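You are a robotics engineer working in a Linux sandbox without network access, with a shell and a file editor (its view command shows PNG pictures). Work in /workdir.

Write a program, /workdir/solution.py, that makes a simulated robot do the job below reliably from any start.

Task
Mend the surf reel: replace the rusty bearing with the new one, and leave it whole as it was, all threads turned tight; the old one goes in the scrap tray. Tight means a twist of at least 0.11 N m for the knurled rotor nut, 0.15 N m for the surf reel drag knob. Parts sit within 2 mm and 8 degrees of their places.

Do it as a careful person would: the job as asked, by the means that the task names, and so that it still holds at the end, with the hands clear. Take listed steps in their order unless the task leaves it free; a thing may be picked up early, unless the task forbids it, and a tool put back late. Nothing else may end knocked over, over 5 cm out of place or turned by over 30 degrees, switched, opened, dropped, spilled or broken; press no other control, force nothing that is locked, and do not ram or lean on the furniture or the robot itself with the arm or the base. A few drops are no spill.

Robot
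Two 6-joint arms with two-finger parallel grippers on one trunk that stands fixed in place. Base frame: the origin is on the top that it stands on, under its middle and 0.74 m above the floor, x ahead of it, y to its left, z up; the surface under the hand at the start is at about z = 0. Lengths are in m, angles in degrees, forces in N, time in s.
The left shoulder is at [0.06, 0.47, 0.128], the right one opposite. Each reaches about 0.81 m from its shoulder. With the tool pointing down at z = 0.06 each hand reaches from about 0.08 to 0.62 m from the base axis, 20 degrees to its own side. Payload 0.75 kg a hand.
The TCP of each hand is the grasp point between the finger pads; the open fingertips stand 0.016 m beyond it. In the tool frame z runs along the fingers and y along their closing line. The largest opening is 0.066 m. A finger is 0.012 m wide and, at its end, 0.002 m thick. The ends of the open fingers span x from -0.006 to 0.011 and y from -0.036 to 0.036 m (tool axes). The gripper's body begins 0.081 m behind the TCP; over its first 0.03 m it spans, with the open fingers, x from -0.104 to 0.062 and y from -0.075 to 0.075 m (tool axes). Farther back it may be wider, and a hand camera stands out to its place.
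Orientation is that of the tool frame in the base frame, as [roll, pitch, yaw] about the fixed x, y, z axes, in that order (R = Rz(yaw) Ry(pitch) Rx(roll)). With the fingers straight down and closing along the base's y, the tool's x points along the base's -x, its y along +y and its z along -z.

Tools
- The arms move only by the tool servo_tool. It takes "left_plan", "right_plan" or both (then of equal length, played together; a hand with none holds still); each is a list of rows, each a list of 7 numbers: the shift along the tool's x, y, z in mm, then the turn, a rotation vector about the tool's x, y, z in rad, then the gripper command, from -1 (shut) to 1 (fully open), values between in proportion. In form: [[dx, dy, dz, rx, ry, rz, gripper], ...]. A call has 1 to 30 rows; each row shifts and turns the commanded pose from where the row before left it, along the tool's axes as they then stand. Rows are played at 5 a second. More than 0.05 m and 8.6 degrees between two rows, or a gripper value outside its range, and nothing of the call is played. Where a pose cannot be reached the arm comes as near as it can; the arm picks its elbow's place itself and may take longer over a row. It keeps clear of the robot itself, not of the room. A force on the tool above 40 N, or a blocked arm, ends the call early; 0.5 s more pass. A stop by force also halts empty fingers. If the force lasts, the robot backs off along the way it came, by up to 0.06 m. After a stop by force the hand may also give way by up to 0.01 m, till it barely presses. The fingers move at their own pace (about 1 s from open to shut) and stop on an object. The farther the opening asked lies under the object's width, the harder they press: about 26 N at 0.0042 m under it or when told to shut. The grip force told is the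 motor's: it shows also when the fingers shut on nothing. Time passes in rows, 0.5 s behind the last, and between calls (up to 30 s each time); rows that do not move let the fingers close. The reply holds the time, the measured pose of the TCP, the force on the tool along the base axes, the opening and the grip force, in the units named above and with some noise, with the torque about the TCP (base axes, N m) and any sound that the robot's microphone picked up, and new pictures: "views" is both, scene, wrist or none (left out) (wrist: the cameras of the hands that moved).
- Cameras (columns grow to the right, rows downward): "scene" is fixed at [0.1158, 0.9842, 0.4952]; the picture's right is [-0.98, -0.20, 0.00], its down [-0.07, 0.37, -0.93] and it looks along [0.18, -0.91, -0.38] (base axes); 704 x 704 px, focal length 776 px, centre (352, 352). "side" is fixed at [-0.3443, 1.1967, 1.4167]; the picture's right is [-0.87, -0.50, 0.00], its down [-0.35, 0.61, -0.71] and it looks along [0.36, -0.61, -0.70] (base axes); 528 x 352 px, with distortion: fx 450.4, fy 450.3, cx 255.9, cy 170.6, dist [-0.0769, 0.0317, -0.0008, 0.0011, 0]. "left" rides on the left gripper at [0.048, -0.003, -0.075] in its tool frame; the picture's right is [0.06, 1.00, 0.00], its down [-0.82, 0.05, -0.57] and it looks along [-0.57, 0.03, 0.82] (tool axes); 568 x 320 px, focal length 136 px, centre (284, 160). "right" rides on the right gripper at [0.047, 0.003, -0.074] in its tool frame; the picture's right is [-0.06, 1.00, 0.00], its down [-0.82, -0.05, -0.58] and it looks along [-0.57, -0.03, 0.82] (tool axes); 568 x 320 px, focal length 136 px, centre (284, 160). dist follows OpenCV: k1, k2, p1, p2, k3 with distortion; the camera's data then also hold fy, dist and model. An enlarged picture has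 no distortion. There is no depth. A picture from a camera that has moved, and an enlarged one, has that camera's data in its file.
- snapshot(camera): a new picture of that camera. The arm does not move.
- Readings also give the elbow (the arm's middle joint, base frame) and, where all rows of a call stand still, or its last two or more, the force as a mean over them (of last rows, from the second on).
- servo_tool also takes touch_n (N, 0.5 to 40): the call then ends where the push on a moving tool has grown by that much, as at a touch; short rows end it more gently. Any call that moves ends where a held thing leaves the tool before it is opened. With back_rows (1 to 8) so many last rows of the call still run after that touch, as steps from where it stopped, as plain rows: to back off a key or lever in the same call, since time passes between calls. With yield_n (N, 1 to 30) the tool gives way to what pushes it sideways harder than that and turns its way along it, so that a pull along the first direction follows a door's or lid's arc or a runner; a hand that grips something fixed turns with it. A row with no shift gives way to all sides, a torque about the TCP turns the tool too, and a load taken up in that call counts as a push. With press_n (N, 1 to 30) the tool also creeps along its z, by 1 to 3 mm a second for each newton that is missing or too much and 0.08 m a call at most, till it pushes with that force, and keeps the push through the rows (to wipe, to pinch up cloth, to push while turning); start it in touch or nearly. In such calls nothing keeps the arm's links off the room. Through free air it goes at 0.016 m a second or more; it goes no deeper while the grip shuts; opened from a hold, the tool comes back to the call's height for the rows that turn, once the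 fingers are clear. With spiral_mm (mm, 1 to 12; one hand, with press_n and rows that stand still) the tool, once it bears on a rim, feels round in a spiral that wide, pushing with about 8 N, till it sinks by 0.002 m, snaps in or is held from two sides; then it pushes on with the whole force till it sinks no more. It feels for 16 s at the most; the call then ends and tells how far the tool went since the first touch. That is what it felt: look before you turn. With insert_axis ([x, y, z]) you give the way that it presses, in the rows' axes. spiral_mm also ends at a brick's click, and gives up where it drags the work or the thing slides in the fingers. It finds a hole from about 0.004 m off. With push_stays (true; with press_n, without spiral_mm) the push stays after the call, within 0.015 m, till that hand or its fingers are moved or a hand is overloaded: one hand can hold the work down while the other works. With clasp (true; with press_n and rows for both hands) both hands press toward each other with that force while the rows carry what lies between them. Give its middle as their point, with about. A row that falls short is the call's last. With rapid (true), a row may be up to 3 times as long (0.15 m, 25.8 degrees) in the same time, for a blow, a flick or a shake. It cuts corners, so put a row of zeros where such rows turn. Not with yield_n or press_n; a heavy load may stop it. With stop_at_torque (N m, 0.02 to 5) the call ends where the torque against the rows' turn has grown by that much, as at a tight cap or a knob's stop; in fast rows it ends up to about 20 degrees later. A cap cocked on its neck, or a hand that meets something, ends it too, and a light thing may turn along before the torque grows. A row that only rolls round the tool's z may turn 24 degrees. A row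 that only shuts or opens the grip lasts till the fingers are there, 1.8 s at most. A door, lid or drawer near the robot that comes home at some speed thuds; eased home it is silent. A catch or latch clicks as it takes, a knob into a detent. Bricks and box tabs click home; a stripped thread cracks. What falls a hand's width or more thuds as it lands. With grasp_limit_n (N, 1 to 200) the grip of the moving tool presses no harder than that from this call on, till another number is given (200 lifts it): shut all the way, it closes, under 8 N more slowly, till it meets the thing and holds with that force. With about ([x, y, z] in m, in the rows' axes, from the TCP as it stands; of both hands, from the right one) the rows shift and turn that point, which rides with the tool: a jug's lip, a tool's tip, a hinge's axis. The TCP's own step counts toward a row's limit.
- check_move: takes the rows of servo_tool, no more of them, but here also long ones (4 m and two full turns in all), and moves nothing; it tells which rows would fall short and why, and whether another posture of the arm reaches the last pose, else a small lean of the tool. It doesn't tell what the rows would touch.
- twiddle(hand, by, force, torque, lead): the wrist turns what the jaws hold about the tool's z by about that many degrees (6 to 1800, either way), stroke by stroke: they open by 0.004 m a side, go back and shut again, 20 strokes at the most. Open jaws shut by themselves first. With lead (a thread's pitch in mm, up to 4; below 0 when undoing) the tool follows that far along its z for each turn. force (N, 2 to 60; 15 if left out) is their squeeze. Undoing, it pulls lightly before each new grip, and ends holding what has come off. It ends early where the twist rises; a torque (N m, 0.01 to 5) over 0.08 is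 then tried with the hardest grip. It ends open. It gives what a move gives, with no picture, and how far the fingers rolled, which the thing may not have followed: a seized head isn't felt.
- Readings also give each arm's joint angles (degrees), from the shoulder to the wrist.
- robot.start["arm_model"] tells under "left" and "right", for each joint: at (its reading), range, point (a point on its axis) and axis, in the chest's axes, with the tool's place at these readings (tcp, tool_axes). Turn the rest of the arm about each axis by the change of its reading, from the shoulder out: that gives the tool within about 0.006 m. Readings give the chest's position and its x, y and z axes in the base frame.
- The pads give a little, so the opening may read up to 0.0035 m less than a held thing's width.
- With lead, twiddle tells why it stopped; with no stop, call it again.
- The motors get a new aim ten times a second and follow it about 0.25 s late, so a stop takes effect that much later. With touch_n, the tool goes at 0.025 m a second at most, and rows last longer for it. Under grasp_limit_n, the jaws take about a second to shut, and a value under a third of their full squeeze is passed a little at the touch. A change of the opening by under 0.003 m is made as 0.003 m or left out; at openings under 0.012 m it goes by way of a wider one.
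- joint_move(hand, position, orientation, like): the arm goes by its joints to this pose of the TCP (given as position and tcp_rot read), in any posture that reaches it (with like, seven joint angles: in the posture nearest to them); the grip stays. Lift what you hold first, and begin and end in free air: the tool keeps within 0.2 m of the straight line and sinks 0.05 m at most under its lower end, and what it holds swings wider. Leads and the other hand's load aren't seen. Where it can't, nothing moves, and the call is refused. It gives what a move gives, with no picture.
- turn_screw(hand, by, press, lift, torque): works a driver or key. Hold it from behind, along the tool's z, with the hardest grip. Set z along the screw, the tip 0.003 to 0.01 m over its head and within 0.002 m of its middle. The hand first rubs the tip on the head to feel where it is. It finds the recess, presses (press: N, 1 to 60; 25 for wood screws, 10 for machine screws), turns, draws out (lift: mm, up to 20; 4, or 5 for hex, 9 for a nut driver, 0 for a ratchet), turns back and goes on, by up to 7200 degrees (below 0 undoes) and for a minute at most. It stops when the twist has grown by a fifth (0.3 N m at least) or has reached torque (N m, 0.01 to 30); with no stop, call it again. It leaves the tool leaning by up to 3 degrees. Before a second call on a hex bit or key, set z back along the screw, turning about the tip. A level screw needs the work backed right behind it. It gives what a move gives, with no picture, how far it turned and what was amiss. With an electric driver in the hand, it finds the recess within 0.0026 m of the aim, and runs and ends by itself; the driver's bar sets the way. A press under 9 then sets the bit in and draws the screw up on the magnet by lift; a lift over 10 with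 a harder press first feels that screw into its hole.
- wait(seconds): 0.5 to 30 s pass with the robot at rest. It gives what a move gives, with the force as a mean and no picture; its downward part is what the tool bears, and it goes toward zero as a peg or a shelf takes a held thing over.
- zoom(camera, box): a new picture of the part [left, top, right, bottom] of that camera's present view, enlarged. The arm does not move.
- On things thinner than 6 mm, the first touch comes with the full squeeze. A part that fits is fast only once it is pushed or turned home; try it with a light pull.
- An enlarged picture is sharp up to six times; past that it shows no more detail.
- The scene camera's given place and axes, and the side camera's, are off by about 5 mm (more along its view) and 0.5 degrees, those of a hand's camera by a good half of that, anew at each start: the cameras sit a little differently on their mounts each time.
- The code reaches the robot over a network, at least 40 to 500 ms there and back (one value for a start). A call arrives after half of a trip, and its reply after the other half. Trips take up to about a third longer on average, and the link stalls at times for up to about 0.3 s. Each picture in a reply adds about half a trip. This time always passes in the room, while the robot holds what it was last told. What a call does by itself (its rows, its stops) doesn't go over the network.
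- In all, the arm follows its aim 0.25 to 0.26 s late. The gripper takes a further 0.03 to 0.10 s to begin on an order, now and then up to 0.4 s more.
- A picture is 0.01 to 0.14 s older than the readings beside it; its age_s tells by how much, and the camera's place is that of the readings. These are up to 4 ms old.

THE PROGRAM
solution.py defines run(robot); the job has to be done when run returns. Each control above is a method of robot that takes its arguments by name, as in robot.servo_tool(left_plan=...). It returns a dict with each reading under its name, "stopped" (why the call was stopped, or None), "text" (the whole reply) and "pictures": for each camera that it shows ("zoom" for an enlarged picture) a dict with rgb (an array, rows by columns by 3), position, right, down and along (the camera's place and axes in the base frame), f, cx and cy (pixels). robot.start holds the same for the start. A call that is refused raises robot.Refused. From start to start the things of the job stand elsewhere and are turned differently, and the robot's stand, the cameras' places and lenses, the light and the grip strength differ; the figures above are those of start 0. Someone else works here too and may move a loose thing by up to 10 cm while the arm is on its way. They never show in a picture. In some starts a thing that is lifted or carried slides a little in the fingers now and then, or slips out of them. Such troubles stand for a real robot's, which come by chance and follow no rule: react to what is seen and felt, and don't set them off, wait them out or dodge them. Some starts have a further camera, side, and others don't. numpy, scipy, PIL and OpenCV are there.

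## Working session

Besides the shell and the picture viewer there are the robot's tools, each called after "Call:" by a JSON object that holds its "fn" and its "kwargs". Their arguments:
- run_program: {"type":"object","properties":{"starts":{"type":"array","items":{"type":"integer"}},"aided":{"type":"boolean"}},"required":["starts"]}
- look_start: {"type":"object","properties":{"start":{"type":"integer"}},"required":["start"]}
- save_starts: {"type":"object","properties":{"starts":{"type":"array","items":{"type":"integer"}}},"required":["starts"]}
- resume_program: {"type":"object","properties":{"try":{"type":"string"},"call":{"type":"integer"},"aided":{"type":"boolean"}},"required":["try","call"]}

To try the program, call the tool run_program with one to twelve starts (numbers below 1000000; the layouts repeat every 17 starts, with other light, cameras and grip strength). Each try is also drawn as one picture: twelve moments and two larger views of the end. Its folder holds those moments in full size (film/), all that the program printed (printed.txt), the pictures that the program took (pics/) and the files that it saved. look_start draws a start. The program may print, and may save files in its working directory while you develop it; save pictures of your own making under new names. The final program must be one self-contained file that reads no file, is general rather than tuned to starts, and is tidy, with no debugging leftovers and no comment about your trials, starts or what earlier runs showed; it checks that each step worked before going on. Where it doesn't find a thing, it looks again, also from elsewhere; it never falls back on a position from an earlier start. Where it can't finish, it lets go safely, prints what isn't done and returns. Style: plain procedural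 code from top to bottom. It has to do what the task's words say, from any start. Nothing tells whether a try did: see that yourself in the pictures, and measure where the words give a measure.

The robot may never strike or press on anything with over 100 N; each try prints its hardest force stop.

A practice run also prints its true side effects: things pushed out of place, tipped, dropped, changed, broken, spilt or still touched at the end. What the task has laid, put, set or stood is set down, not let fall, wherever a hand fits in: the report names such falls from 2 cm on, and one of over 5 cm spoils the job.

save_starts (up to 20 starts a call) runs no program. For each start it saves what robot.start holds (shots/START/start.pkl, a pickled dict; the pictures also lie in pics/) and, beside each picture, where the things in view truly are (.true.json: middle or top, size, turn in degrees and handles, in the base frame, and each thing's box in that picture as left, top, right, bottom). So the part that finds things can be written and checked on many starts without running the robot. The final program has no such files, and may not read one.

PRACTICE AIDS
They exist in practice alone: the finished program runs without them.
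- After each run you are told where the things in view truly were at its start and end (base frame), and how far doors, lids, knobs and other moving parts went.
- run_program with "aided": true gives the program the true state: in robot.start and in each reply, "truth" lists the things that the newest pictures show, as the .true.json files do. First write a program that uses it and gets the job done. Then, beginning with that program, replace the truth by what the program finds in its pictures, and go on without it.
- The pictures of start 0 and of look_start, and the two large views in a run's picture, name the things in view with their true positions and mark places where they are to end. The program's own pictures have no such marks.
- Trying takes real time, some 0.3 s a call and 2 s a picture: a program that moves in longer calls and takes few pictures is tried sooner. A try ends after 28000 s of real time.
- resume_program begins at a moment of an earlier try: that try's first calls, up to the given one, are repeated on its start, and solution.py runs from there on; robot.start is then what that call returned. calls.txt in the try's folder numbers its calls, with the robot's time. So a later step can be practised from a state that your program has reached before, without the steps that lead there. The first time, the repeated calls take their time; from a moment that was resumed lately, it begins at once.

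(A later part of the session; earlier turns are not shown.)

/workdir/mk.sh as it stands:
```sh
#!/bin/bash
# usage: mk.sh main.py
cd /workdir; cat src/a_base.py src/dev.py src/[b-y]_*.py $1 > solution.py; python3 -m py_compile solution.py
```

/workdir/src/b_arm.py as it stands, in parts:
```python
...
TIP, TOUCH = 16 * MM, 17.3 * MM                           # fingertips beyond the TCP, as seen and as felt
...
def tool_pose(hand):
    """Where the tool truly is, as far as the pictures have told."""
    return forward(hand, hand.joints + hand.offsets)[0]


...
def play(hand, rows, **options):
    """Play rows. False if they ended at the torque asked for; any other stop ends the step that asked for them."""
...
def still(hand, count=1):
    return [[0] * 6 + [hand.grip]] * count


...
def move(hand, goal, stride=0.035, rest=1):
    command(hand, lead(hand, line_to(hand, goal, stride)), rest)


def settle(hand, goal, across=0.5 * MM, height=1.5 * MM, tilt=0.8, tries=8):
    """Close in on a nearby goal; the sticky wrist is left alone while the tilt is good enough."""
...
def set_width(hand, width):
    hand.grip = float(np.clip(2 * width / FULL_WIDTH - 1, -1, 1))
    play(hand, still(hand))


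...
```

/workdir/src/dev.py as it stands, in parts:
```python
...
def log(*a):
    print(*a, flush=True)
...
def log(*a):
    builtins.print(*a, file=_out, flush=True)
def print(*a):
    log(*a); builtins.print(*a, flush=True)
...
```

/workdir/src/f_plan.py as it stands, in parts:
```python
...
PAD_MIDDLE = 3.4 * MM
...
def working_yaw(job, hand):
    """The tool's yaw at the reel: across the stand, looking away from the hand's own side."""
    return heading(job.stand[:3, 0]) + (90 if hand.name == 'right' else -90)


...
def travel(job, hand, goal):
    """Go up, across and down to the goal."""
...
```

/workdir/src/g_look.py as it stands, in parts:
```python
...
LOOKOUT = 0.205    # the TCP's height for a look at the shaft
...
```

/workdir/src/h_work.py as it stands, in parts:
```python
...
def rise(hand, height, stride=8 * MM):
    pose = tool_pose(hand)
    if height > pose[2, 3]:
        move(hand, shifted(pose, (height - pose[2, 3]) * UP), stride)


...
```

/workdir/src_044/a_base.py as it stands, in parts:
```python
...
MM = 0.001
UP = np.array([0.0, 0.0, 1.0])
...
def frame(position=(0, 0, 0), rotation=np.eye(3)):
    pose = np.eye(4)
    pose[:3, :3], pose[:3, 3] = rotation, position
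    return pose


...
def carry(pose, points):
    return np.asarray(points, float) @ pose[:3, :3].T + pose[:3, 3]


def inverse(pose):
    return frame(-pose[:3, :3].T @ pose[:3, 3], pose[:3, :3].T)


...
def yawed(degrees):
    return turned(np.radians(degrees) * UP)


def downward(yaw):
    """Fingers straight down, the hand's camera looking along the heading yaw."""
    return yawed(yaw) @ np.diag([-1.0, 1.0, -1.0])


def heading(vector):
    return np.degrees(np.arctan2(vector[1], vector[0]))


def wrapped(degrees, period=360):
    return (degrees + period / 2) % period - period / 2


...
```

Call:
{"fn": "run_program", "kwargs": {"starts": [1,2,3,6,8,11,12,13], "aided": true}}

```text
start 1: the program ran to its end; ended at 1923 s after 1003 calls; force stops 0; side effects: none; picture: runs/046_start1/film.png
truly, at the start (base frame, m): new bearing middle [0.482, -0.169, 0.005], turned 61.0 degrees; reel rotor middle [0.275, -0.18, 0.114], turned -90.0 degrees; surf reel spool middle [0.29, -0.18, 0.141], turned -90.0 degrees; surf reel drag knob middle [0.29, -0.18, 0.169], turned -90.0 degrees; scrap top [0.29, 0.01, 0.004], turned -90.0 degrees; yellow ferrule cap middle [0.345, 0.56, 0.009], turned 90.0 degrees; winding check middle [0.245, 0.56, 0.005], turned -90.0 degrees; tapered fore grip middle [0.375, 0.63, 0.017], turned -90.0 degrees; red lock nut middle [0.245, 0.63, 0.007], turned 90.0 degrees; reel seat middle [0.375, 0.7, 0.037], turned -90.0 degrees; scrap tray middle [0.29, 0.01, 0.012], turned -90.0 degrees
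truly, at the end (base frame, m): new bearing middle [0.29, -0.179, 0.086], turned 155.0 degrees; reel rotor middle [0.415, -0.456, 0.032], turned 168.0 degrees; red shim washer middle [0.38, -0.267, 0.002], turned 104.0 degrees; surf reel spool middle [0.16, -0.187, 0.024], turned -31.0 degrees; knurled rotor nut middle [0.328, -0.308, 0.005], turned -83.0 degrees; surf reel drag knob middle [0.391, -0.339, 0.009], turned -92.0 degrees; rusty bearing middle [0.287, 0.012, 0.009], turned 3.0 degrees; scrap top [0.29, 0.01, 0.004], turned -90.0 degrees; yellow ferrule cap middle [0.345, 0.56, 0.009], turned 90.0 degrees; winding check middle [0.245, 0.56, 0.005], turned -90.0 degrees; tapered fore grip middle [0.375, 0.63, 0.017], turned -90.0 degrees; red lock nut middle [0.245, 0.63, 0.007], turned 90.0 degrees; reel seat middle [0.375, 0.7, 0.037], turned -90.0 degrees
DROP rotor ([0.2, -0.552, 0.024], 59)
Trying again: the fingers did not close on the rotor
Trying again: stopped in row 3 (right hand): the held thing left the tool; the commanded pose is now the measured one
Trying again: the fingers did not close on the rotor
Trying again: the fingers did not close on the rotor
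Trying again: the fingers did not close on the rotor
Trying again: the fingers did not close on the rotor
Trying again: the rotor is not where it was
Trying again: the fingers did not close on the rotor
Trying again: stopped in row 4 (right hand): the held thing left the tool; the commanded pose is now the measured one
Trying again: the fingers did not close on the rotor
Trying again: the fingers did not close on the rotor
Trying again: the fingers did not close on the rotor
Trying again: the fingers did not close on the rotor
Trying again: no grip on the rotor is found
Trying again: no grip on the rotor is found
Trying again: the rotor did not come to stand on the table
Giving up: it went wrong too often. Not done: put on the rotor, put on the rotor nut, square up the rotor, put on the shim washer, put on the spool, put on the drag knob.

start 2: the program ran to its end; ended at 3954 s after 2029 calls; force stops 0; side effects: none; picture: runs/046_start2/film.png
truly, at the start (base frame, m): new bearing middle [0.253, -0.124, 0.005], turned 154.0 degrees; reel rotor middle [0.225, 0.02, 0.114], turned -90.0 degrees; surf reel spool middle [0.24, 0.02, 0.141], turned -90.0 degrees; surf reel drag knob middle [0.24, 0.02, 0.169], turned -90.0 degrees; scrap top [0.24, 0.21, 0.004], turned -90.0 degrees; scrap tray middle [0.24, 0.21, 0.012], turned -90.0 degrees; leaflet middle [0.496, 0.337, 0.133], turned -93.0 degrees
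truly, at the end (base frame, m): new bearing middle [0.24, 0.02, 0.086], turned 135.0 degrees; reel rotor middle [0.385, 0.362, 0.039], turned -93.0 degrees; red shim washer middle [0.343, 0.193, 0.002], turned -85.0 degrees; surf reel spool middle [0.332, 0.117, 0.024], turned 78.0 degrees; knurled rotor nut middle [0.171, 0.254, 0.005], turned 144.0 degrees; surf reel drag knob middle [0.151, 0.184, 0.009], turned -27.0 degrees; rusty bearing middle [0.24, 0.207, 0.009], turned -177.0 degrees; scrap top [0.24, 0.21, 0.004], turned -90.0 degrees; leaflet middle [0.496, 0.337, 0.133], turned -93.0 degrees; scrap tray middle [0.24, 0.21, 0.012], turned -90.0 degrees
DROP rotor ([0.385, 0.362, 0.039], 93)
Trying again: the rotor is not where it was
Trying again: the rotor is not where it was
Trying again: the rotor is not where it was
Trying again: the rotor is not where it was
Giving up: the rotor is not to be found. Not done: put on the rotor, put on the rotor nut, square up the rotor, put on the shim washer, put on the spool, put on the drag knob.

start 3: the program ran to its end; ended at 1448 s after 1083 calls; force stops 0; side effects: none; picture: runs/046_start3/film.png
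truly, at the start (base frame, m): new bearing middle [0.354, -0.172, 0.005], turned 168.0 degrees; reel rotor middle [0.275, -0.08, 0.114], turned -90.0 degrees; surf reel spool middle [0.29, -0.08, 0.141], turned -90.0 degrees; surf reel drag knob middle [0.29, -0.08, 0.169], turned -90.0 degrees; scrap top [0.29, 0.11, 0.004], turned -90.0 degrees; yellow ferrule cap middle [0.345, 0.66, 0.009], turned 90.0 degrees; winding check middle [0.245, 0.66, 0.005], turned -90.0 degrees; tapered fore grip middle [0.375, 0.73, 0.017], turned -90.0 degrees; red lock nut middle [0.245, 0.73, 0.007], turned 90.0 degrees
truly, at the end (base frame, m): new bearing middle [0.29, -0.08, 0.086], turned -23.0 degrees; reel rotor middle [0.275, -0.08, 0.114], turned -90.0 degrees; surf reel spool middle [0.29, -0.08, 0.141], turned 173.0 degrees; surf reel drag knob middle [0.29, -0.08, 0.169], turned 113.0 degrees; rusty bearing middle [0.285, 0.115, 0.009], turned -95.0 degrees; scrap top [0.291, 0.111, 0.004], turned -90.0 degrees; yellow ferrule cap middle [0.345, 0.66, 0.009], turned 90.0 degrees; winding check middle [0.245, 0.66, 0.005], turned -90.0 degrees; tapered fore grip middle [0.375, 0.73, 0.017], turned -90.0 degrees; red lock nut middle [0.245, 0.73, 0.007], turned 90.0 degrees
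DROP rotor ([0.442, -0.357, 0.038], 93)
DROP rotor ([0.478, -0.389, 0.032], 0)
Trying again: the arm fell short
The reel is mended.

start 6: the program ran to its end; ended at 724 s after 403 calls; force stops 0; side effects: none; picture: runs/046_start6/film.png
truly, at the start (base frame, m): new bearing middle [0.116, -0.021, 0.005], turned 87.0 degrees; reel rotor middle [0.275, -0.08, 0.114], turned -90.0 degrees; surf reel spool middle [0.29, -0.08, 0.141], turned -90.0 degrees; surf reel drag knob middle [0.29, -0.08, 0.169], turned -90.0 degrees; scrap top [0.29, 0.11, 0.004], turned -90.0 degrees; yellow ferrule cap middle [0.345, 0.66, 0.009], turned 90.0 degrees; winding check middle [0.245, 0.66, 0.005], turned -90.0 degrees; tapered fore grip middle [0.375, 0.73, 0.017], turned -90.0 degrees; red lock nut middle [0.245, 0.73, 0.007], turned 90.0 degrees; scrap tray middle [0.29, 0.11, 0.012], turned -90.0 degrees
truly, at the end (base frame, m): new bearing middle [0.116, -0.021, 0.005], turned 87.0 degrees; reel rotor middle [0.285, -0.348, 0.032], turned -90.0 degrees; red shim washer middle [0.382, -0.166, 0.002], turned 103.0 degrees; surf reel spool middle [0.283, -0.228, 0.024], turned -45.0 degrees; knurled rotor nut middle [0.16, -0.175, 0.005], turned -172.0 degrees; surf reel drag knob middle [0.371, -0.249, 0.009], turned -90.0 degrees; rusty bearing middle [0.29, -0.08, 0.086], turned -90.0 degrees; scrap top [0.29, 0.11, 0.004], turned -90.0 degrees; yellow ferrule cap middle [0.345, 0.66, 0.009], turned 90.0 degrees; winding check middle [0.245, 0.66, 0.005], turned -90.0 degrees; tapered fore grip middle [0.375, 0.73, 0.017], turned -90.0 degrees
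DROP rotor ([0.276, -0.339, 0.032], 0)
DROP rotor ([0.454, -0.462, 0.032], 0)
DROP rotor ([0.472, -0.249, 0.032], 0)

start 8: the program ran to its end; ended at 702 s after 395 calls; force stops 0; side effects: none; picture: runs/046_start8/film.png
truly, at the start (base frame, m): new bearing middle [0.172, -0.167, 0.005], turned 144.0 degrees; reel rotor middle [0.175, -0.08, 0.114], turned -90.0 degrees; surf reel spool middle [0.19, -0.08, 0.141], turned -90.0 degrees; surf reel drag knob middle [0.19, -0.08, 0.169], turned -90.0 degrees; scrap top [0.19, 0.11, 0.004], turned -90.0 degrees; yellow ferrule cap middle [0.245, 0.66, 0.009], turned 90.0 degrees; winding check middle [0.145, 0.66, 0.005], turned -90.0 degrees; tapered fore grip middle [0.275, 0.73, 0.017], turned -90.0 degrees; leaflet middle [0.505, 0.203, 0.133], turned -88.0 degrees; red lock nut middle [0.145, 0.73, 0.007], turned 90.0 degrees; reel seat middle [0.275, 0.8, 0.037], turned -90.0 degrees
truly, at the end (base frame, m): new bearing middle [0.172, -0.167, 0.005], turned 144.0 degrees; reel rotor middle [0.342, -0.35, 0.032], turned 95.0 degrees; red shim washer middle [0.249, -0.288, 0.002], turned -90.0 degrees; surf reel spool middle [0.37, -0.167, 0.024], turned -14.0 degrees; knurled rotor nut middle [0.381, -0.249, 0.005], turned 39.0 degrees; surf reel drag knob middle [0.309, -0.238, 0.009], turned -89.0 degrees; rusty bearing middle [0.19, -0.08, 0.086], turned -90.0 degrees; scrap top [0.19, 0.11, 0.004], turned -90.0 degrees; leaflet middle [0.505, 0.203, 0.133], turned -88.0 degrees; yellow ferrule cap middle [0.245, 0.66, 0.009], turned 90.0 degrees; winding check middle [0.145, 0.66, 0.005], turned -90.0 degrees; tapered fore grip middle [0.275, 0.73, 0.017], turned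 -90.0 degrees
DROP rotor ([0.304, -0.302, 0.032], 0)
DROP rotor ([0.334, -0.457, 0.032], 0)
DROP rotor ([0.457, -0.305, 0.032], 0)

start 11: the program ran to its end; ended at 658 s after 435 calls; force stops 0; side effects: none; picture: runs/046_start11/film.png
truly, at the start (base frame, m): new bearing middle [0.225, -0.113, 0.005], turned 90.0 degrees; reel rotor middle [0.275, -0.03, 0.114], turned -90.0 degrees; surf reel spool middle [0.29, -0.03, 0.141], turned -90.0 degrees; surf reel drag knob middle [0.29, -0.03, 0.169], turned -90.0 degrees; scrap top [0.29, 0.16, 0.004], turned -90.0 degrees; scrap tray middle [0.29, 0.16, 0.012], turned -90.0 degrees; leaflet middle [0.458, 0.364, 0.133], turned -92.0 degrees
truly, at the end (base frame, m): new bearing middle [0.225, -0.113, 0.005], turned 90.0 degrees; reel rotor middle [0.424, -0.292, 0.032], turned -88.0 degrees; red shim washer middle [0.37, -0.13, 0.002], turned 108.0 degrees; surf reel spool middle [0.301, -0.251, 0.024], turned -87.0 degrees; knurled rotor nut middle [0.219, -0.259, 0.005], turned -3.0 degrees; surf reel drag knob middle [0.373, -0.2, 0.009], turned -87.0 degrees; rusty bearing middle [0.29, -0.03, 0.086], turned -90.0 degrees; scrap top [0.29, 0.16, 0.004], turned -90.0 degrees; leaflet middle [0.458, 0.364, 0.133], turned -92.0 degrees; yellow ferrule cap middle [0.345, 0.71, 0.009], turned 90.0 degrees; winding check middle [0.245, 0.71, 0.005], turned -90.0 degrees; scrap tray middle [0.29, 0.16, 0.012], turned -90.0 degrees
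DROP rotor ([0.36, -0.41, 0.032], 0)
DROP rotor ([0.437, -0.251, 0.032], 0)
Trying again: the rotor is not where it was
DROP rotor ([0.296, -0.459, 0.032], 0)

start 12: the program ran to its end; ended at 751 s after 485 calls; force stops 0; side effects: none; picture: runs/046_start12/film.png
truly, at the start (base frame, m): new bearing middle [0.192, -0.004, 0.005], turned 3.0 degrees; reel rotor middle [0.225, -0.08, 0.114], turned -90.0 degrees; surf reel spool middle [0.24, -0.08, 0.141], turned -90.0 degrees; surf reel drag knob middle [0.24, -0.08, 0.169], turned -90.0 degrees; scrap top [0.24, 0.11, 0.004], turned -90.0 degrees; leaflet middle [0.496, 0.272, 0.133], turned -100.0 degrees; yellow ferrule cap middle [0.295, 0.66, 0.009], turned 90.0 degrees; winding check middle [0.195, 0.66, 0.005], turned -90.0 degrees; tapered fore grip middle [0.325, 0.73, 0.017], turned -90.0 degrees; red lock nut middle [0.195, 0.73, 0.007], turned 90.0 degrees; scrap tray middle [0.24, 0.11, 0.012], turned -90.0 degrees; reel seat middle [0.325, 0.8, 0.037], turned -90.0 degrees
truly, at the end (base frame, m): new bearing middle [0.192, -0.004, 0.005], turned 3.0 degrees; reel rotor middle [0.227, -0.341, 0.032], turned -92.0 degrees; red shim washer middle [0.332, -0.174, 0.002], turned 108.0 degrees; surf reel spool middle [0.253, -0.213, 0.024], turned 107.0 degrees; knurled rotor nut middle [0.172, -0.245, 0.005], turned -173.0 degrees; surf reel drag knob middle [0.332, -0.243, 0.009], turned -89.0 degrees; rusty bearing middle [0.24, -0.08, 0.086], turned -90.0 degrees; scrap top [0.24, 0.11, 0.004], turned -90.0 degrees; leaflet middle [0.496, 0.272, 0.133], turned -100.0 degrees; yellow ferrule cap middle [0.295, 0.66, 0.009], turned 90.0 degrees; winding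 check middle [0.195, 0.66, 0.005], turned -90.0 degrees; tapered fore grip middle [0.325, 0.73, 0.017], turned -90.0 degrees
DROP rotor ([0.402, -0.396, 0.032], 0)
DROP rotor ([0.22, -0.326, 0.032], 0)
DROP rotor ([0.283, -0.356, 0.024], 61)
Trying again: the fingers did not close on the rotor
Trying again: the fingers did not close on the rotor
Trying again: the fingers did not close on the rotor

start 13: the program ran to its end; ended at 714 s after 446 calls; force stops 0; side effects: none; picture: runs/046_start13/film.png
truly, at the start (base frame, m): new bearing middle [0.235, 0.001, 0.005], turned -27.0 degrees; reel rotor middle [0.225, -0.08, 0.114], turned -90.0 degrees; surf reel spool middle [0.24, -0.08, 0.141], turned -90.0 degrees; surf reel drag knob middle [0.24, -0.08, 0.169], turned -90.0 degrees; scrap top [0.24, 0.11, 0.004], turned -90.0 degrees; scrap tray middle [0.24, 0.11, 0.012], turned -90.0 degrees; leaflet middle [0.492, 0.064, 0.133], turned -83.0 degrees
truly, at the end (base frame, m): new bearing middle [0.235, 0.001, 0.005], turned -27.0 degrees; reel rotor middle [0.417, -0.251, 0.032], turned -88.0 degrees; surf reel spool middle [0.233, -0.221, 0.024], turned 93.0 degrees; knurled rotor nut middle [0.153, -0.233, 0.005], turned 179.0 degrees; surf reel drag knob middle [0.315, -0.252, 0.009], turned -88.0 degrees; scrap top [0.24, 0.11, 0.004], turned -90.0 degrees; leaflet middle [0.495, 0.066, 0.133], turned -83.0 degrees; yellow ferrule cap middle [0.295, 0.66, 0.009], turned 90.0 degrees; scrap tray middle [0.24, 0.11, 0.012], turned -90.0 degrees; winding check middle [0.195, 0.66, 0.005], turned -90.0 degrees; tapered fore grip middle [0.325, 0.73, 0.017], turned -90.0 degrees
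DROP rotor ([0.27, -0.416, 0.032], 0)
DROP rotor ([0.387, -0.261, 0.032], 0)
Trying again: the rotor is not where it was
DROP rotor ([0.225, -0.313, 0.032], 0)
```

```bash
cd /workdir; cat > ev.sh <<'E'
#!/bin/bash
# events after the first DROP, with fits and grips
sed -n '/^DROP/,$p' runs/$1/log.txt | grep "^DROP\|^FOUND\|^PICK\|^SET DOWN\|^Trying\|^Giving\|^STOPPED\|^RIGHTED\|^SWEEP\|^shut on\|^toppled.*tint 0.[3-9]" | sed 's/namespace//; s/np.float64//; s/\([0-9]\.[0-9]\{4\}\)[0-9]*/\1/g; s/ F \[.*\] w / w /; s/  */ /g' | cut -c1-${2:-140}
E
chmod +x ev.sh; for s in 12 3 2 1; do echo "--- $s"; ./ev.sh 046_start$s | head -27; done; grep "^STOPPED" runs/046_start3/log.txt | cut -c1-400
```

```text
--- 12
DROP rotor ([0.402, -0.396, 0.032], 0)
FOUND rotor [ 0.4002 -0.3807 -0.0005] None
PICK rotor right [ 0.4002 -0.3807 -0.0005] 90 [0. 0.] 0.0973 None
PICK rotor right [ 0.3995 -0.3794 -0.0007] 0 [0. 0.] 0.0756 None
shut on rotor t 466.4 p [ 403.4 -378.6 43. ] tilt [0.3 0.4] yaw -1.5 w 0.0468 30.3 []
DROP rotor ([0.22, -0.326, 0.032], 0)
FOUND rotor [ 0.2045 -0.323 -0.0005] None
PICK rotor right [ 0.2045 -0.323 -0.0005] 90 [0. 0.] 0.0348 None
shut on rotor t 505.0 p [ 204.4 -320.5 42.2] tilt [ 0.1 -0.2] yaw 88.4 w 0.0472 29.8 []
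DROP rotor ([0.283, -0.356, 0.024], 61)
toppled rotor 37 tint 0.61 wood 0.15 known 0.94 clear 0.98 [ 287.2 -366. -3. ] [ 61. 131.]
FOUND rotor [ 0.2872 -0.366 -0.003 ] (tilt=61, way=(131.25))
PICK rotor right [ 0.2872 -0.366 -0.003 ] -229 [ 23. -27.] 0.0267 (tilt=61, way=(131.25))
toppled rotor 38 tint 0.43 wood 0.13 known 0.75 clear 0.95 [ 288.6 -366.1 -0.6] [ 61. 122.]
shut on rotor t 562.6 p [ 237.3 -362.3 50.6] tilt [ 18.5 -29.8] yaw -237.8 w 0.0 23.5 []
Trying again: the fingers did not close on the rotor
toppled rotor 40 tint 0.63 wood 0.17 known 1.00 clear 0.98 [ 287.6 -365. -2.4] [ 61. 131.]
FOUND rotor [ 0.2876 -0.365 -0.0024] (tilt=61, way=(131.25))
PICK rotor right [ 0.2876 -0.365 -0.0024] -49 [ 23. -27.] 0.0315 (tilt=61, way=(131.25))
toppled rotor 41 tint 0.52 wood 0.22 known 0.91 clear 0.91 [ 290. -362.8 0.8] [ 61. 128.]
shut on rotor t 599.4 p [ 243.3 -370.1 53.6] tilt [ 21.1 -28.6] yaw -52.6 w 0.0 19.7 []
Trying again: the fingers did not close on the rotor
toppled rotor 43 tint 0.64 wood 0.15 known 1.00 clear 1.00 [ 296.5 -357.9 -1. ] [ 61. 116.]
FOUND rotor [ 0.2965 -0.3579 -0.001 ] (tilt=61, way=(116.25))
PICK rotor right [ 0.2965 -0.3579 -0.001 ] -64 [ 16. -32.] 0.0162 (tilt=61, way=(116.25))
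toppled rotor 44 tint 0.60 wood 0.13 known 0.92 clear 0.99 [ 298.6 -354.6 0.2] [ 61. 120.]
shut on rotor t 635.9 p [ 321.2 -314.7 55.2] tilt [ 17.2 -30.5] yaw -60.7 w 0.0126 30.0 []
--- 3
DROP rotor ([0.442, -0.357, 0.038], 93)
toppled rotor 27 tint 0.46 wood 0.19 known 0.96 clear 1.00 [ 429.6 -357. -1.9] [93. 22.]
FOUND rotor [ 0.4296 -0.357 -0.0019] (tilt=93, way=(22.5))
PICK rotor right [ 0.4296 -0.357 -0.0019] -248 [-33. -13.] 0.1177 (tilt=93, way=(22.5))
toppled rotor 28 tint 0.58 wood 0.18 known 1.00 clear 0.99 [ 435.2 -357. -2.8] [93. 21.]
shut on rotor t 463.9 p [ 471.2 -340.4 76.5] tilt [-32.6 -12.7] yaw -248.8 w 0.0005 33.0 []
SET DOWN rotor right [ 0.28 -0.43 0. ]
FOUND rotor [ 0.2793 -0.4301 -0.0019] None
PICK rotor right [ 0.2793 -0.4301 -0.0019] 90 [0. 0.] 0.0590 None
shut on rotor t 536.7 p [ 278.8 -425.4 36.5] tilt [-0.3 -0.1] yaw -268.1 w 0.0471 33.2 []
DROP rotor ([0.478, -0.389, 0.032], 0)
FOUND rotor [ 0.4793 -0.4073 -0.0013] None
PICK rotor right [ 0.4793 -0.4073 -0.0013] 90 [0. 0.] 0.1051 None
PICK rotor right [ 0.4777 -0.4072 -0.0032] -183 [0. 0.] 0.1072 None
PICK rotor right [ 0.4773 -0.4074 -0.0036] -2 [0. 0.] 0.1175 None
shut on rotor t 605.0 p [ 480.5 -407.1 39.7] tilt [0.2 0.3] yaw -1.1 w 0.0468 32.4 []
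STOPPED t 617.2 p [ 276.7 -399.6 250. ] tilt [ 16.5 -39. ] yaw -110.1 w 0.0468 32.6 ['right hand out of reach, approached as far as the arm 
Trying again: the arm fell short
SET DOWN rotor right [ 0.41 -0.36 0. ]
shut on rusty bearing t 663.5 p [293.9 -86.3 99.1] tilt [-0.1 -0.2] yaw -265.2 w 0.0226 33.1 []
SET DOWN rusty bearing right [0.2874 0.1074 0.004 ]
PICK new bearing right [ 0.3661 -0.1762 -0.0018] -75 [0. 0.] 0.0168 None
shut on new bearing t 781.1 p [ 356.2 -182.4 17.1] tilt [-0.1 -0.2] yaw -74.8 w 0.0226 33.1 []
PICK rotor right [ 0.4113 -0.3618 -0.0037] -269 [0. 0.] 0.0499 None
shut on rotor t 868.0 p [ 411. -359.4 38.6] tilt [-0.2 -0. ] yaw 89.8 w 0.0471 32.3 []
PICK rotor nut right [ 0.1922 -0.2799 -0.0027] 90 [0. 0.] 0.0209 None
shut on rotor nut t 935.6 p [ 194.1 -278.5 15.3] tilt [ 0.2 -0.2] yaw -269.9 w 0.0237 32.5 []
--- 2
DROP rotor ([0.385, 0.362, 0.039], 93)
toppled rotor 34 tint 0.33 wood 0.14 known 0.96 clear 0.63 [402.7 272.5 2.8] [ 61. 165.]
toppled rotor 36 tint 0.50 wood 0.10 known 1.00 clear 0.39 [379.9 359.2 -1.9] [61. 0.]
toppled rotor 39 tint 0.43 wood 0.26 known 1.00 clear 0.80 [374.1 359.8 0. ] [142. 171.]
FOUND rotor [0.3741 0.3598 0. ] (tilt=142, way=(170.7))
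PICK rotor left [0.3741 0.3598 0. ] -99 [35. 23.] 0.0187 (tilt=142, way=(170.7))
Trying again: the rotor is not where it was
toppled rotor 86 tint 0.57 wood 0.11 known 1.00 clear 0.63 [373.3 364.7 -1.5] [93. -9.]
toppled rotor 91 tint 0.35 wood 0.21 known 1.00 clear 0.72 [423.6 510.5 3. ] [ 61. 169.]
toppled rotor 92 tint 0.37 wood 0.13 known 1.00 clear 0.56 [414.4 423.6 0.9] [ 61. 158.]
toppled rotor 93 tint 0.40 wood 0.08 known 0.90 clear 0.65 [375.6 356.6 1.4] [61. 22.]
toppled rotor 103 tint 0.45 wood 0.08 known 0.92 clear 0.52 [375.3 359.5 -0.9] [61. -8.]
toppled rotor 109 tint 0.39 wood 0.07 known 1.00 clear 0.45 [374. 355.9 -0.9] [61. 0.]
toppled rotor 120 tint 0.32 wood 0.19 known 0.95 clear 0.69 [401.7 158.3 1.4] [ 61. 184.]
toppled rotor 123 tint 0.37 wood 0.12 known 1.00 clear 0.50 [415.8 296.4 0.4] [ 61. 210.]
toppled rotor 146 tint 0.55 wood 0.08 known 0.89 clear 0.62 [387.9 371.7 0.4] [93. -4.]
toppled rotor 163 tint 0.53 wood 0.13 known 1.00 clear 0.48 [376.5 359.7 -1.9] [93. 8.]
toppled rotor 165 tint 0.34 wood 0.07 known 0.85 clear 0.50 [399.3 264.8 0. ] [ 61. 186.]
FOUND rotor [0.4125 0.373 0.0001] None
PICK rotor left [0.4125 0.373 0.0001] -90 [0. 0.] 0.0249 None
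Trying again: the rotor is not where it was
toppled rotor 222 tint 0.32 wood 0.14 known 1.00 clear 0.62 [427.6 499.6 1.4] [ 61. 188.]
toppled rotor 223 tint 0.49 wood 0.10 known 1.00 clear 0.41 [377.3 360.6 -1.5] [61. -9.]
toppled rotor 236 tint 0.30 wood 0.06 known 0.72 clear 0.58 [378.1 356.8 0. ] [93. -6.]
toppled rotor 241 tint 0.37 wood 0.08 known 0.88 clear 0.61 [382.8 351.8 1.4] [93. 60.]
toppled rotor 259 tint 0.44 wood 0.09 known 1.00 clear 0.54 [394.8 367.3 0.9] [ 93. 306.]
toppled rotor 306 tint 0.42 wood 0.15 known 0.81 clear 0.72 [406.3 254.3 2. ] [ 61. 206.]
--- 1
DROP rotor ([0.2, -0.552, 0.024], 59)
toppled rotor 53 tint 0.59 wood 0.11 known 0.85 clear 1.00 [ 206.4 -542.8 -1.4] [ 61. 231.]
FOUND rotor [ 0.2064 -0.5428 -0.0014] (tilt=61, way=(230.7))
PICK rotor right [ 0.2064 -0.5428 -0.0014] 51 [16. 20.] 0.0209 (tilt=61, way=(230.7))
toppled rotor 57 tint 0.60 wood 0.20 known 1.00 clear 0.94 [ 229.5 -550.6 -1.9] [ 61. 234.]
shut on rotor t 553.6 p [ 248.9 -590.6 51.4] tilt [14.9 21.6] yaw 54.3 w 0.0 22.7 []
Trying again: the fingers did not close on the rotor
toppled rotor 61 tint 0.58 wood 0.17 known 1.00 clear 1.00 [ 227.4 -552.8 -1.8] [ 61. 257.]
FOUND rotor [ 0.2274 -0.5528 -0.0018] (tilt=61, way=(256.95))
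PICK rotor right [ 0.2274 -0.5528 -0.0018] 77 [ 3. 14.] 0.0608 (tilt=61, way=(256.95))
toppled rotor 62 tint 0.56 wood 0.19 known 0.96 clear 0.98 [ 223.5 -549.4 -0.6] [ 61. 248.]
shut on rotor t 600.1 p [ 252.5 -581.1 52.9] tilt [ 5.3 14.2] yaw 67.4 w 0.007 32.8 []
STOPPED t 601.3 p [ 252.2 -581.5 62.2] tilt [ 5.3 14.2] yaw 67.9 w 0.0 25.8 stopped in row 3 (right hand): the held thing left the tool; the
Trying again: stopped in row 3 (right hand): the held thing left the tool; the commanded pose is now the measured one
toppled rotor 64 tint 0.59 wood 0.18 known 1.00 clear 0.99 [ 223.6 -558. -4. ] [ 61. 270.]
FOUND rotor [ 0.2236 -0.558 -0.004 ] (tilt=61, way=(270.0))
PICK rotor right [ 0.2236 -0.558 -0.004 ] 90 [ 0. 26.] 0.0102 (tilt=61, way=(270.0))
toppled rotor 65 tint 0.55 wood 0.19 known 0.97 clear 0.93 [ 217.6 -551.5 -1.5] [ 61. 262.]
shut on rotor t 640.4 p [ 254.2 -579.9 51.7] tilt [ 3.3 25.8] yaw 82.4 w 0.0 22.3 []
Trying again: the fingers did not close on the rotor
toppled rotor 71 tint 0.64 wood 0.19 known 1.00 clear 1.00 [ 205.5 -549.1 0.9] [ 61. -84.]
FOUND rotor [ 0.2055 -0.5491 0.0009] (tilt=61, way=(-84.3))
PICK rotor right [ 0.2055 -0.5491 0.0009] -84 [-1. 15.] 0.0291 (tilt=61, way=(-84.3))
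toppled rotor 72 tint 0.59 wood 0.15 known 0.95 clear 0.96 [ 202.6 -547.1 1.4] [ 61. -88.]
shut on rotor t 690.0 p [ 244.5 -572. 53.2] tilt [-0.7 15. ] yaw -87.9 w 0.0 25.3 []
Trying again: the fingers did not close on the rotor
toppled rotor 76 tint 0.55 wood 0.21 known 0.96 clear 1.00 [ 206.2 -549.3 0.9] [ 61. -82.]
STOPPED t 617.2 p [ 276.7 -399.6  250. ] tilt [ 16.5 -39. ] yaw -110.1 F [1.1, 0.1, 0.8] T [0.1, 0.09, 0.16] w 0.0468 32.6  ['right hand out of reach, approached as far as the arm can: row 1 (row 1: joint 6 at its end (1 is at the shoulder); short by 0.003 m and 5.0 degrees)']
```

```bash
cd /workdir && cat > y4.py <<'E'
_note_bail = note_bail
def note_bail(job, part):
    _note_bail(job, part)
    h = job.worker
    P = frame(job.axis + part.seat * UP, yawed(job.bail - 90))   # part frame: bail toward -x
    print('bail dir', P[:3, 0], job.bail)
    def probe(point, yaw, zs, opening):
        base = working_yaw(job, h)
        rot = min((P[:3, :3] @ downward(yaw + k) for k in (0, 180)), key=lambda r: abs(wrapped(heading(r[:, 1]) - 90 - base)))
        pose = lambda z: frame(carry(P, np.array([*point, z]) * MM), rot) @ frame([-PAD_MIDDLE, 0, -TIP])
        set_width(h, opening * MM)
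        travel(job, h, pose(75)); settle(h, pose(72), 1 * MM)
        out = []
        for z in zs:
            move(h, pose(z), 4 * MM); settle(h, pose(z), 1 * MM, 1 * MM, tries=4)
            set_width(h, 0); play(h, still(h, 2))
            tip = carry(inverse(P), carry(tool_pose(h), [PAD_MIDDLE, 0, TIP])) / MM
            out.append('%.0f:%.1f(%.0f,%.0f)' % (tip[2], h.width / MM, tip[0], tip[1]))
            set_width(h, opening * MM)
        print(point, ' '.join(out))
        rise(h, LOOKOUT)
    probe((0, 39), 0, (60, 56, 53, 50, 47, 44, 40, 35), 24)
    probe((0, -39), 0, (60, 56, 53, 50, 47, 44, 40, 35), 24)
    probe((-53, 0), 90, (60, 57, 55, 53, 50, 47, 44, 40), 20)
    raise SystemExit
def run(robot, _run=run):
    try: _run(robot)
    except SystemExit: pass
E
./mk.sh y4.py
```

```text
(no output)
```

Call:
{"fn": "run_program", "kwargs": {"starts": [3,12], "aided": true}}

```text
start 3: the program ran to its end; ended at 426 s after 330 calls; force stops 0; side effects: none; picture: runs/047_start3/film.png
truly, at the start (base frame, m): new bearing middle [0.354, -0.172, 0.005], turned 168.0 degrees; reel rotor middle [0.275, -0.08, 0.114], turned -90.0 degrees; surf reel spool middle [0.29, -0.08, 0.141], turned -90.0 degrees; surf reel drag knob middle [0.29, -0.08, 0.169], turned -90.0 degrees; scrap top [0.29, 0.11, 0.004], turned -90.0 degrees; yellow ferrule cap middle [0.345, 0.66, 0.009], turned 90.0 degrees; winding check middle [0.245, 0.66, 0.005], turned -90.0 degrees; tapered fore grip middle [0.375, 0.73, 0.017], turned -90.0 degrees; red lock nut middle [0.245, 0.73, 0.007], turned 90.0 degrees
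truly, at the end (base frame, m): new bearing middle [0.354, -0.172, 0.005], turned 168.0 degrees; reel rotor middle [0.275, -0.08, 0.114], turned -91.0 degrees; red shim washer middle [0.25, -0.249, 0.002], turned 116.0 degrees; surf reel spool middle [0.186, -0.192, 0.024], turned 176.0 degrees; knurled rotor nut middle [0.29, -0.08, 0.129], turned -90.0 degrees; surf reel drag knob middle [0.299, -0.314, 0.009], turned -95.0 degrees; scrap top [0.29, 0.11, 0.004], turned -90.0 degrees; scrap tray middle [0.29, 0.11, 0.012], turned -90.0 degrees; yellow ferrule cap middle [0.345, 0.66, 0.009], turned 90.0 degrees; winding check middle [0.245, 0.66, 0.005], turned -90.0 degrees; leaflet middle [0.604, 0.115, 0.133], turned -98.0 degrees; tapered fore grip middle [0.375, 0.73, 0.017], turned -90.0 degrees
bail dir [0.9976 0.0698 0.    ] -266.0
(0, 39) 59:0.0(-1,39) 57:0.0(-1,40) 54:6.2(4,37) 51:12.5(-0,39) 47:12.7(-0,40) 43:12.7(-1,40) 40:13.0(-1,40) 34:11.7(-0,39)
(0, -39) 61:0.0(0,-39) 58:0.0(1,-39) 51:12.7(-3,-40) 50:12.2(0,-40) 47:12.7(-1,-40) 43:12.7(1,-40) 41:12.7(0,-40) 32:11.7(-0,-39)
(-53, 0) 60:0.0(-53,-0) 58:0.0(-53,-0) 55:1.8(-51,-1) 55:1.8(-52,-0) 49:1.8(-53,-0) 46:0.5(-52,0) 44:0.0(-52,-1) 40:0.0(-52,-1)

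start 12: the program ran to its end; ended at 434 s after 338 calls; force stops 0; side effects: none; picture: runs/047_start12/film.png
truly, at the start (base frame, m): new bearing middle [0.192, -0.004, 0.005], turned 3.0 degrees; reel rotor middle [0.225, -0.08, 0.114], turned -90.0 degrees; surf reel spool middle [0.24, -0.08, 0.141], turned -90.0 degrees; surf reel drag knob middle [0.24, -0.08, 0.169], turned -90.0 degrees; scrap top [0.24, 0.11, 0.004], turned -90.0 degrees; leaflet middle [0.496, 0.272, 0.133], turned -100.0 degrees; yellow ferrule cap middle [0.295, 0.66, 0.009], turned 90.0 degrees; winding check middle [0.195, 0.66, 0.005], turned -90.0 degrees; tapered fore grip middle [0.325, 0.73, 0.017], turned -90.0 degrees; red lock nut middle [0.195, 0.73, 0.007], turned 90.0 degrees; scrap tray middle [0.24, 0.11, 0.012], turned -90.0 degrees; reel seat middle [0.325, 0.8, 0.037], turned -90.0 degrees
truly, at the end (base frame, m): new bearing middle [0.192, -0.004, 0.005], turned 3.0 degrees; reel rotor middle [0.225, -0.081, 0.114], turned -88.0 degrees; red shim washer middle [0.333, -0.172, 0.002], turned 106.0 degrees; surf reel spool middle [0.254, -0.213, 0.024], turned 106.0 degrees; knurled rotor nut middle [0.24, -0.08, 0.129], turned -90.0 degrees; surf reel drag knob middle [0.333, -0.243, 0.009], turned -89.0 degrees; scrap top [0.24, 0.11, 0.004], turned -90.0 degrees; scrap tray middle [0.24, 0.11, 0.012], turned -90.0 degrees; leaflet middle [0.496, 0.272, 0.133], turned -100.0 degrees; yellow ferrule cap middle [0.295, 0.66, 0.009], turned 90.0 degrees; winding check middle [0.195, 0.66, 0.005], turned -90.0 degrees; tapered fore grip middle [0.325, 0.73, 0.017], turned -90.0 degrees
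bail dir [1. 0. 0.] 90.0
(0, 39) 60:0.0(1,39) 56:0.0(-0,39) 53:6.1(1,37) 48:12.6(-1,39) 47:12.6(-0,39) 45:12.6(0,39) 40:12.6(-1,39) 34:11.5(0,39)
(0, -39) 60:6.5(3,-44) 57:6.8(3,-43) 52:14.0(0,-40) 50:14.0(0,-40) 47:13.7(0,-40) 44:13.0(-1,-39) 41:13.0(2,-39) 34:11.5(-2,-39)
(-53, 0) 59:0.0(-53,-1) 57:2.9(-53,1) 54:2.9(-53,1) 53:2.5(-52,1) 49:1.8(-52,-0) 48:2.2(-53,1) 45:0.4(-52,-0) 40:0.0(-52,-0)
```

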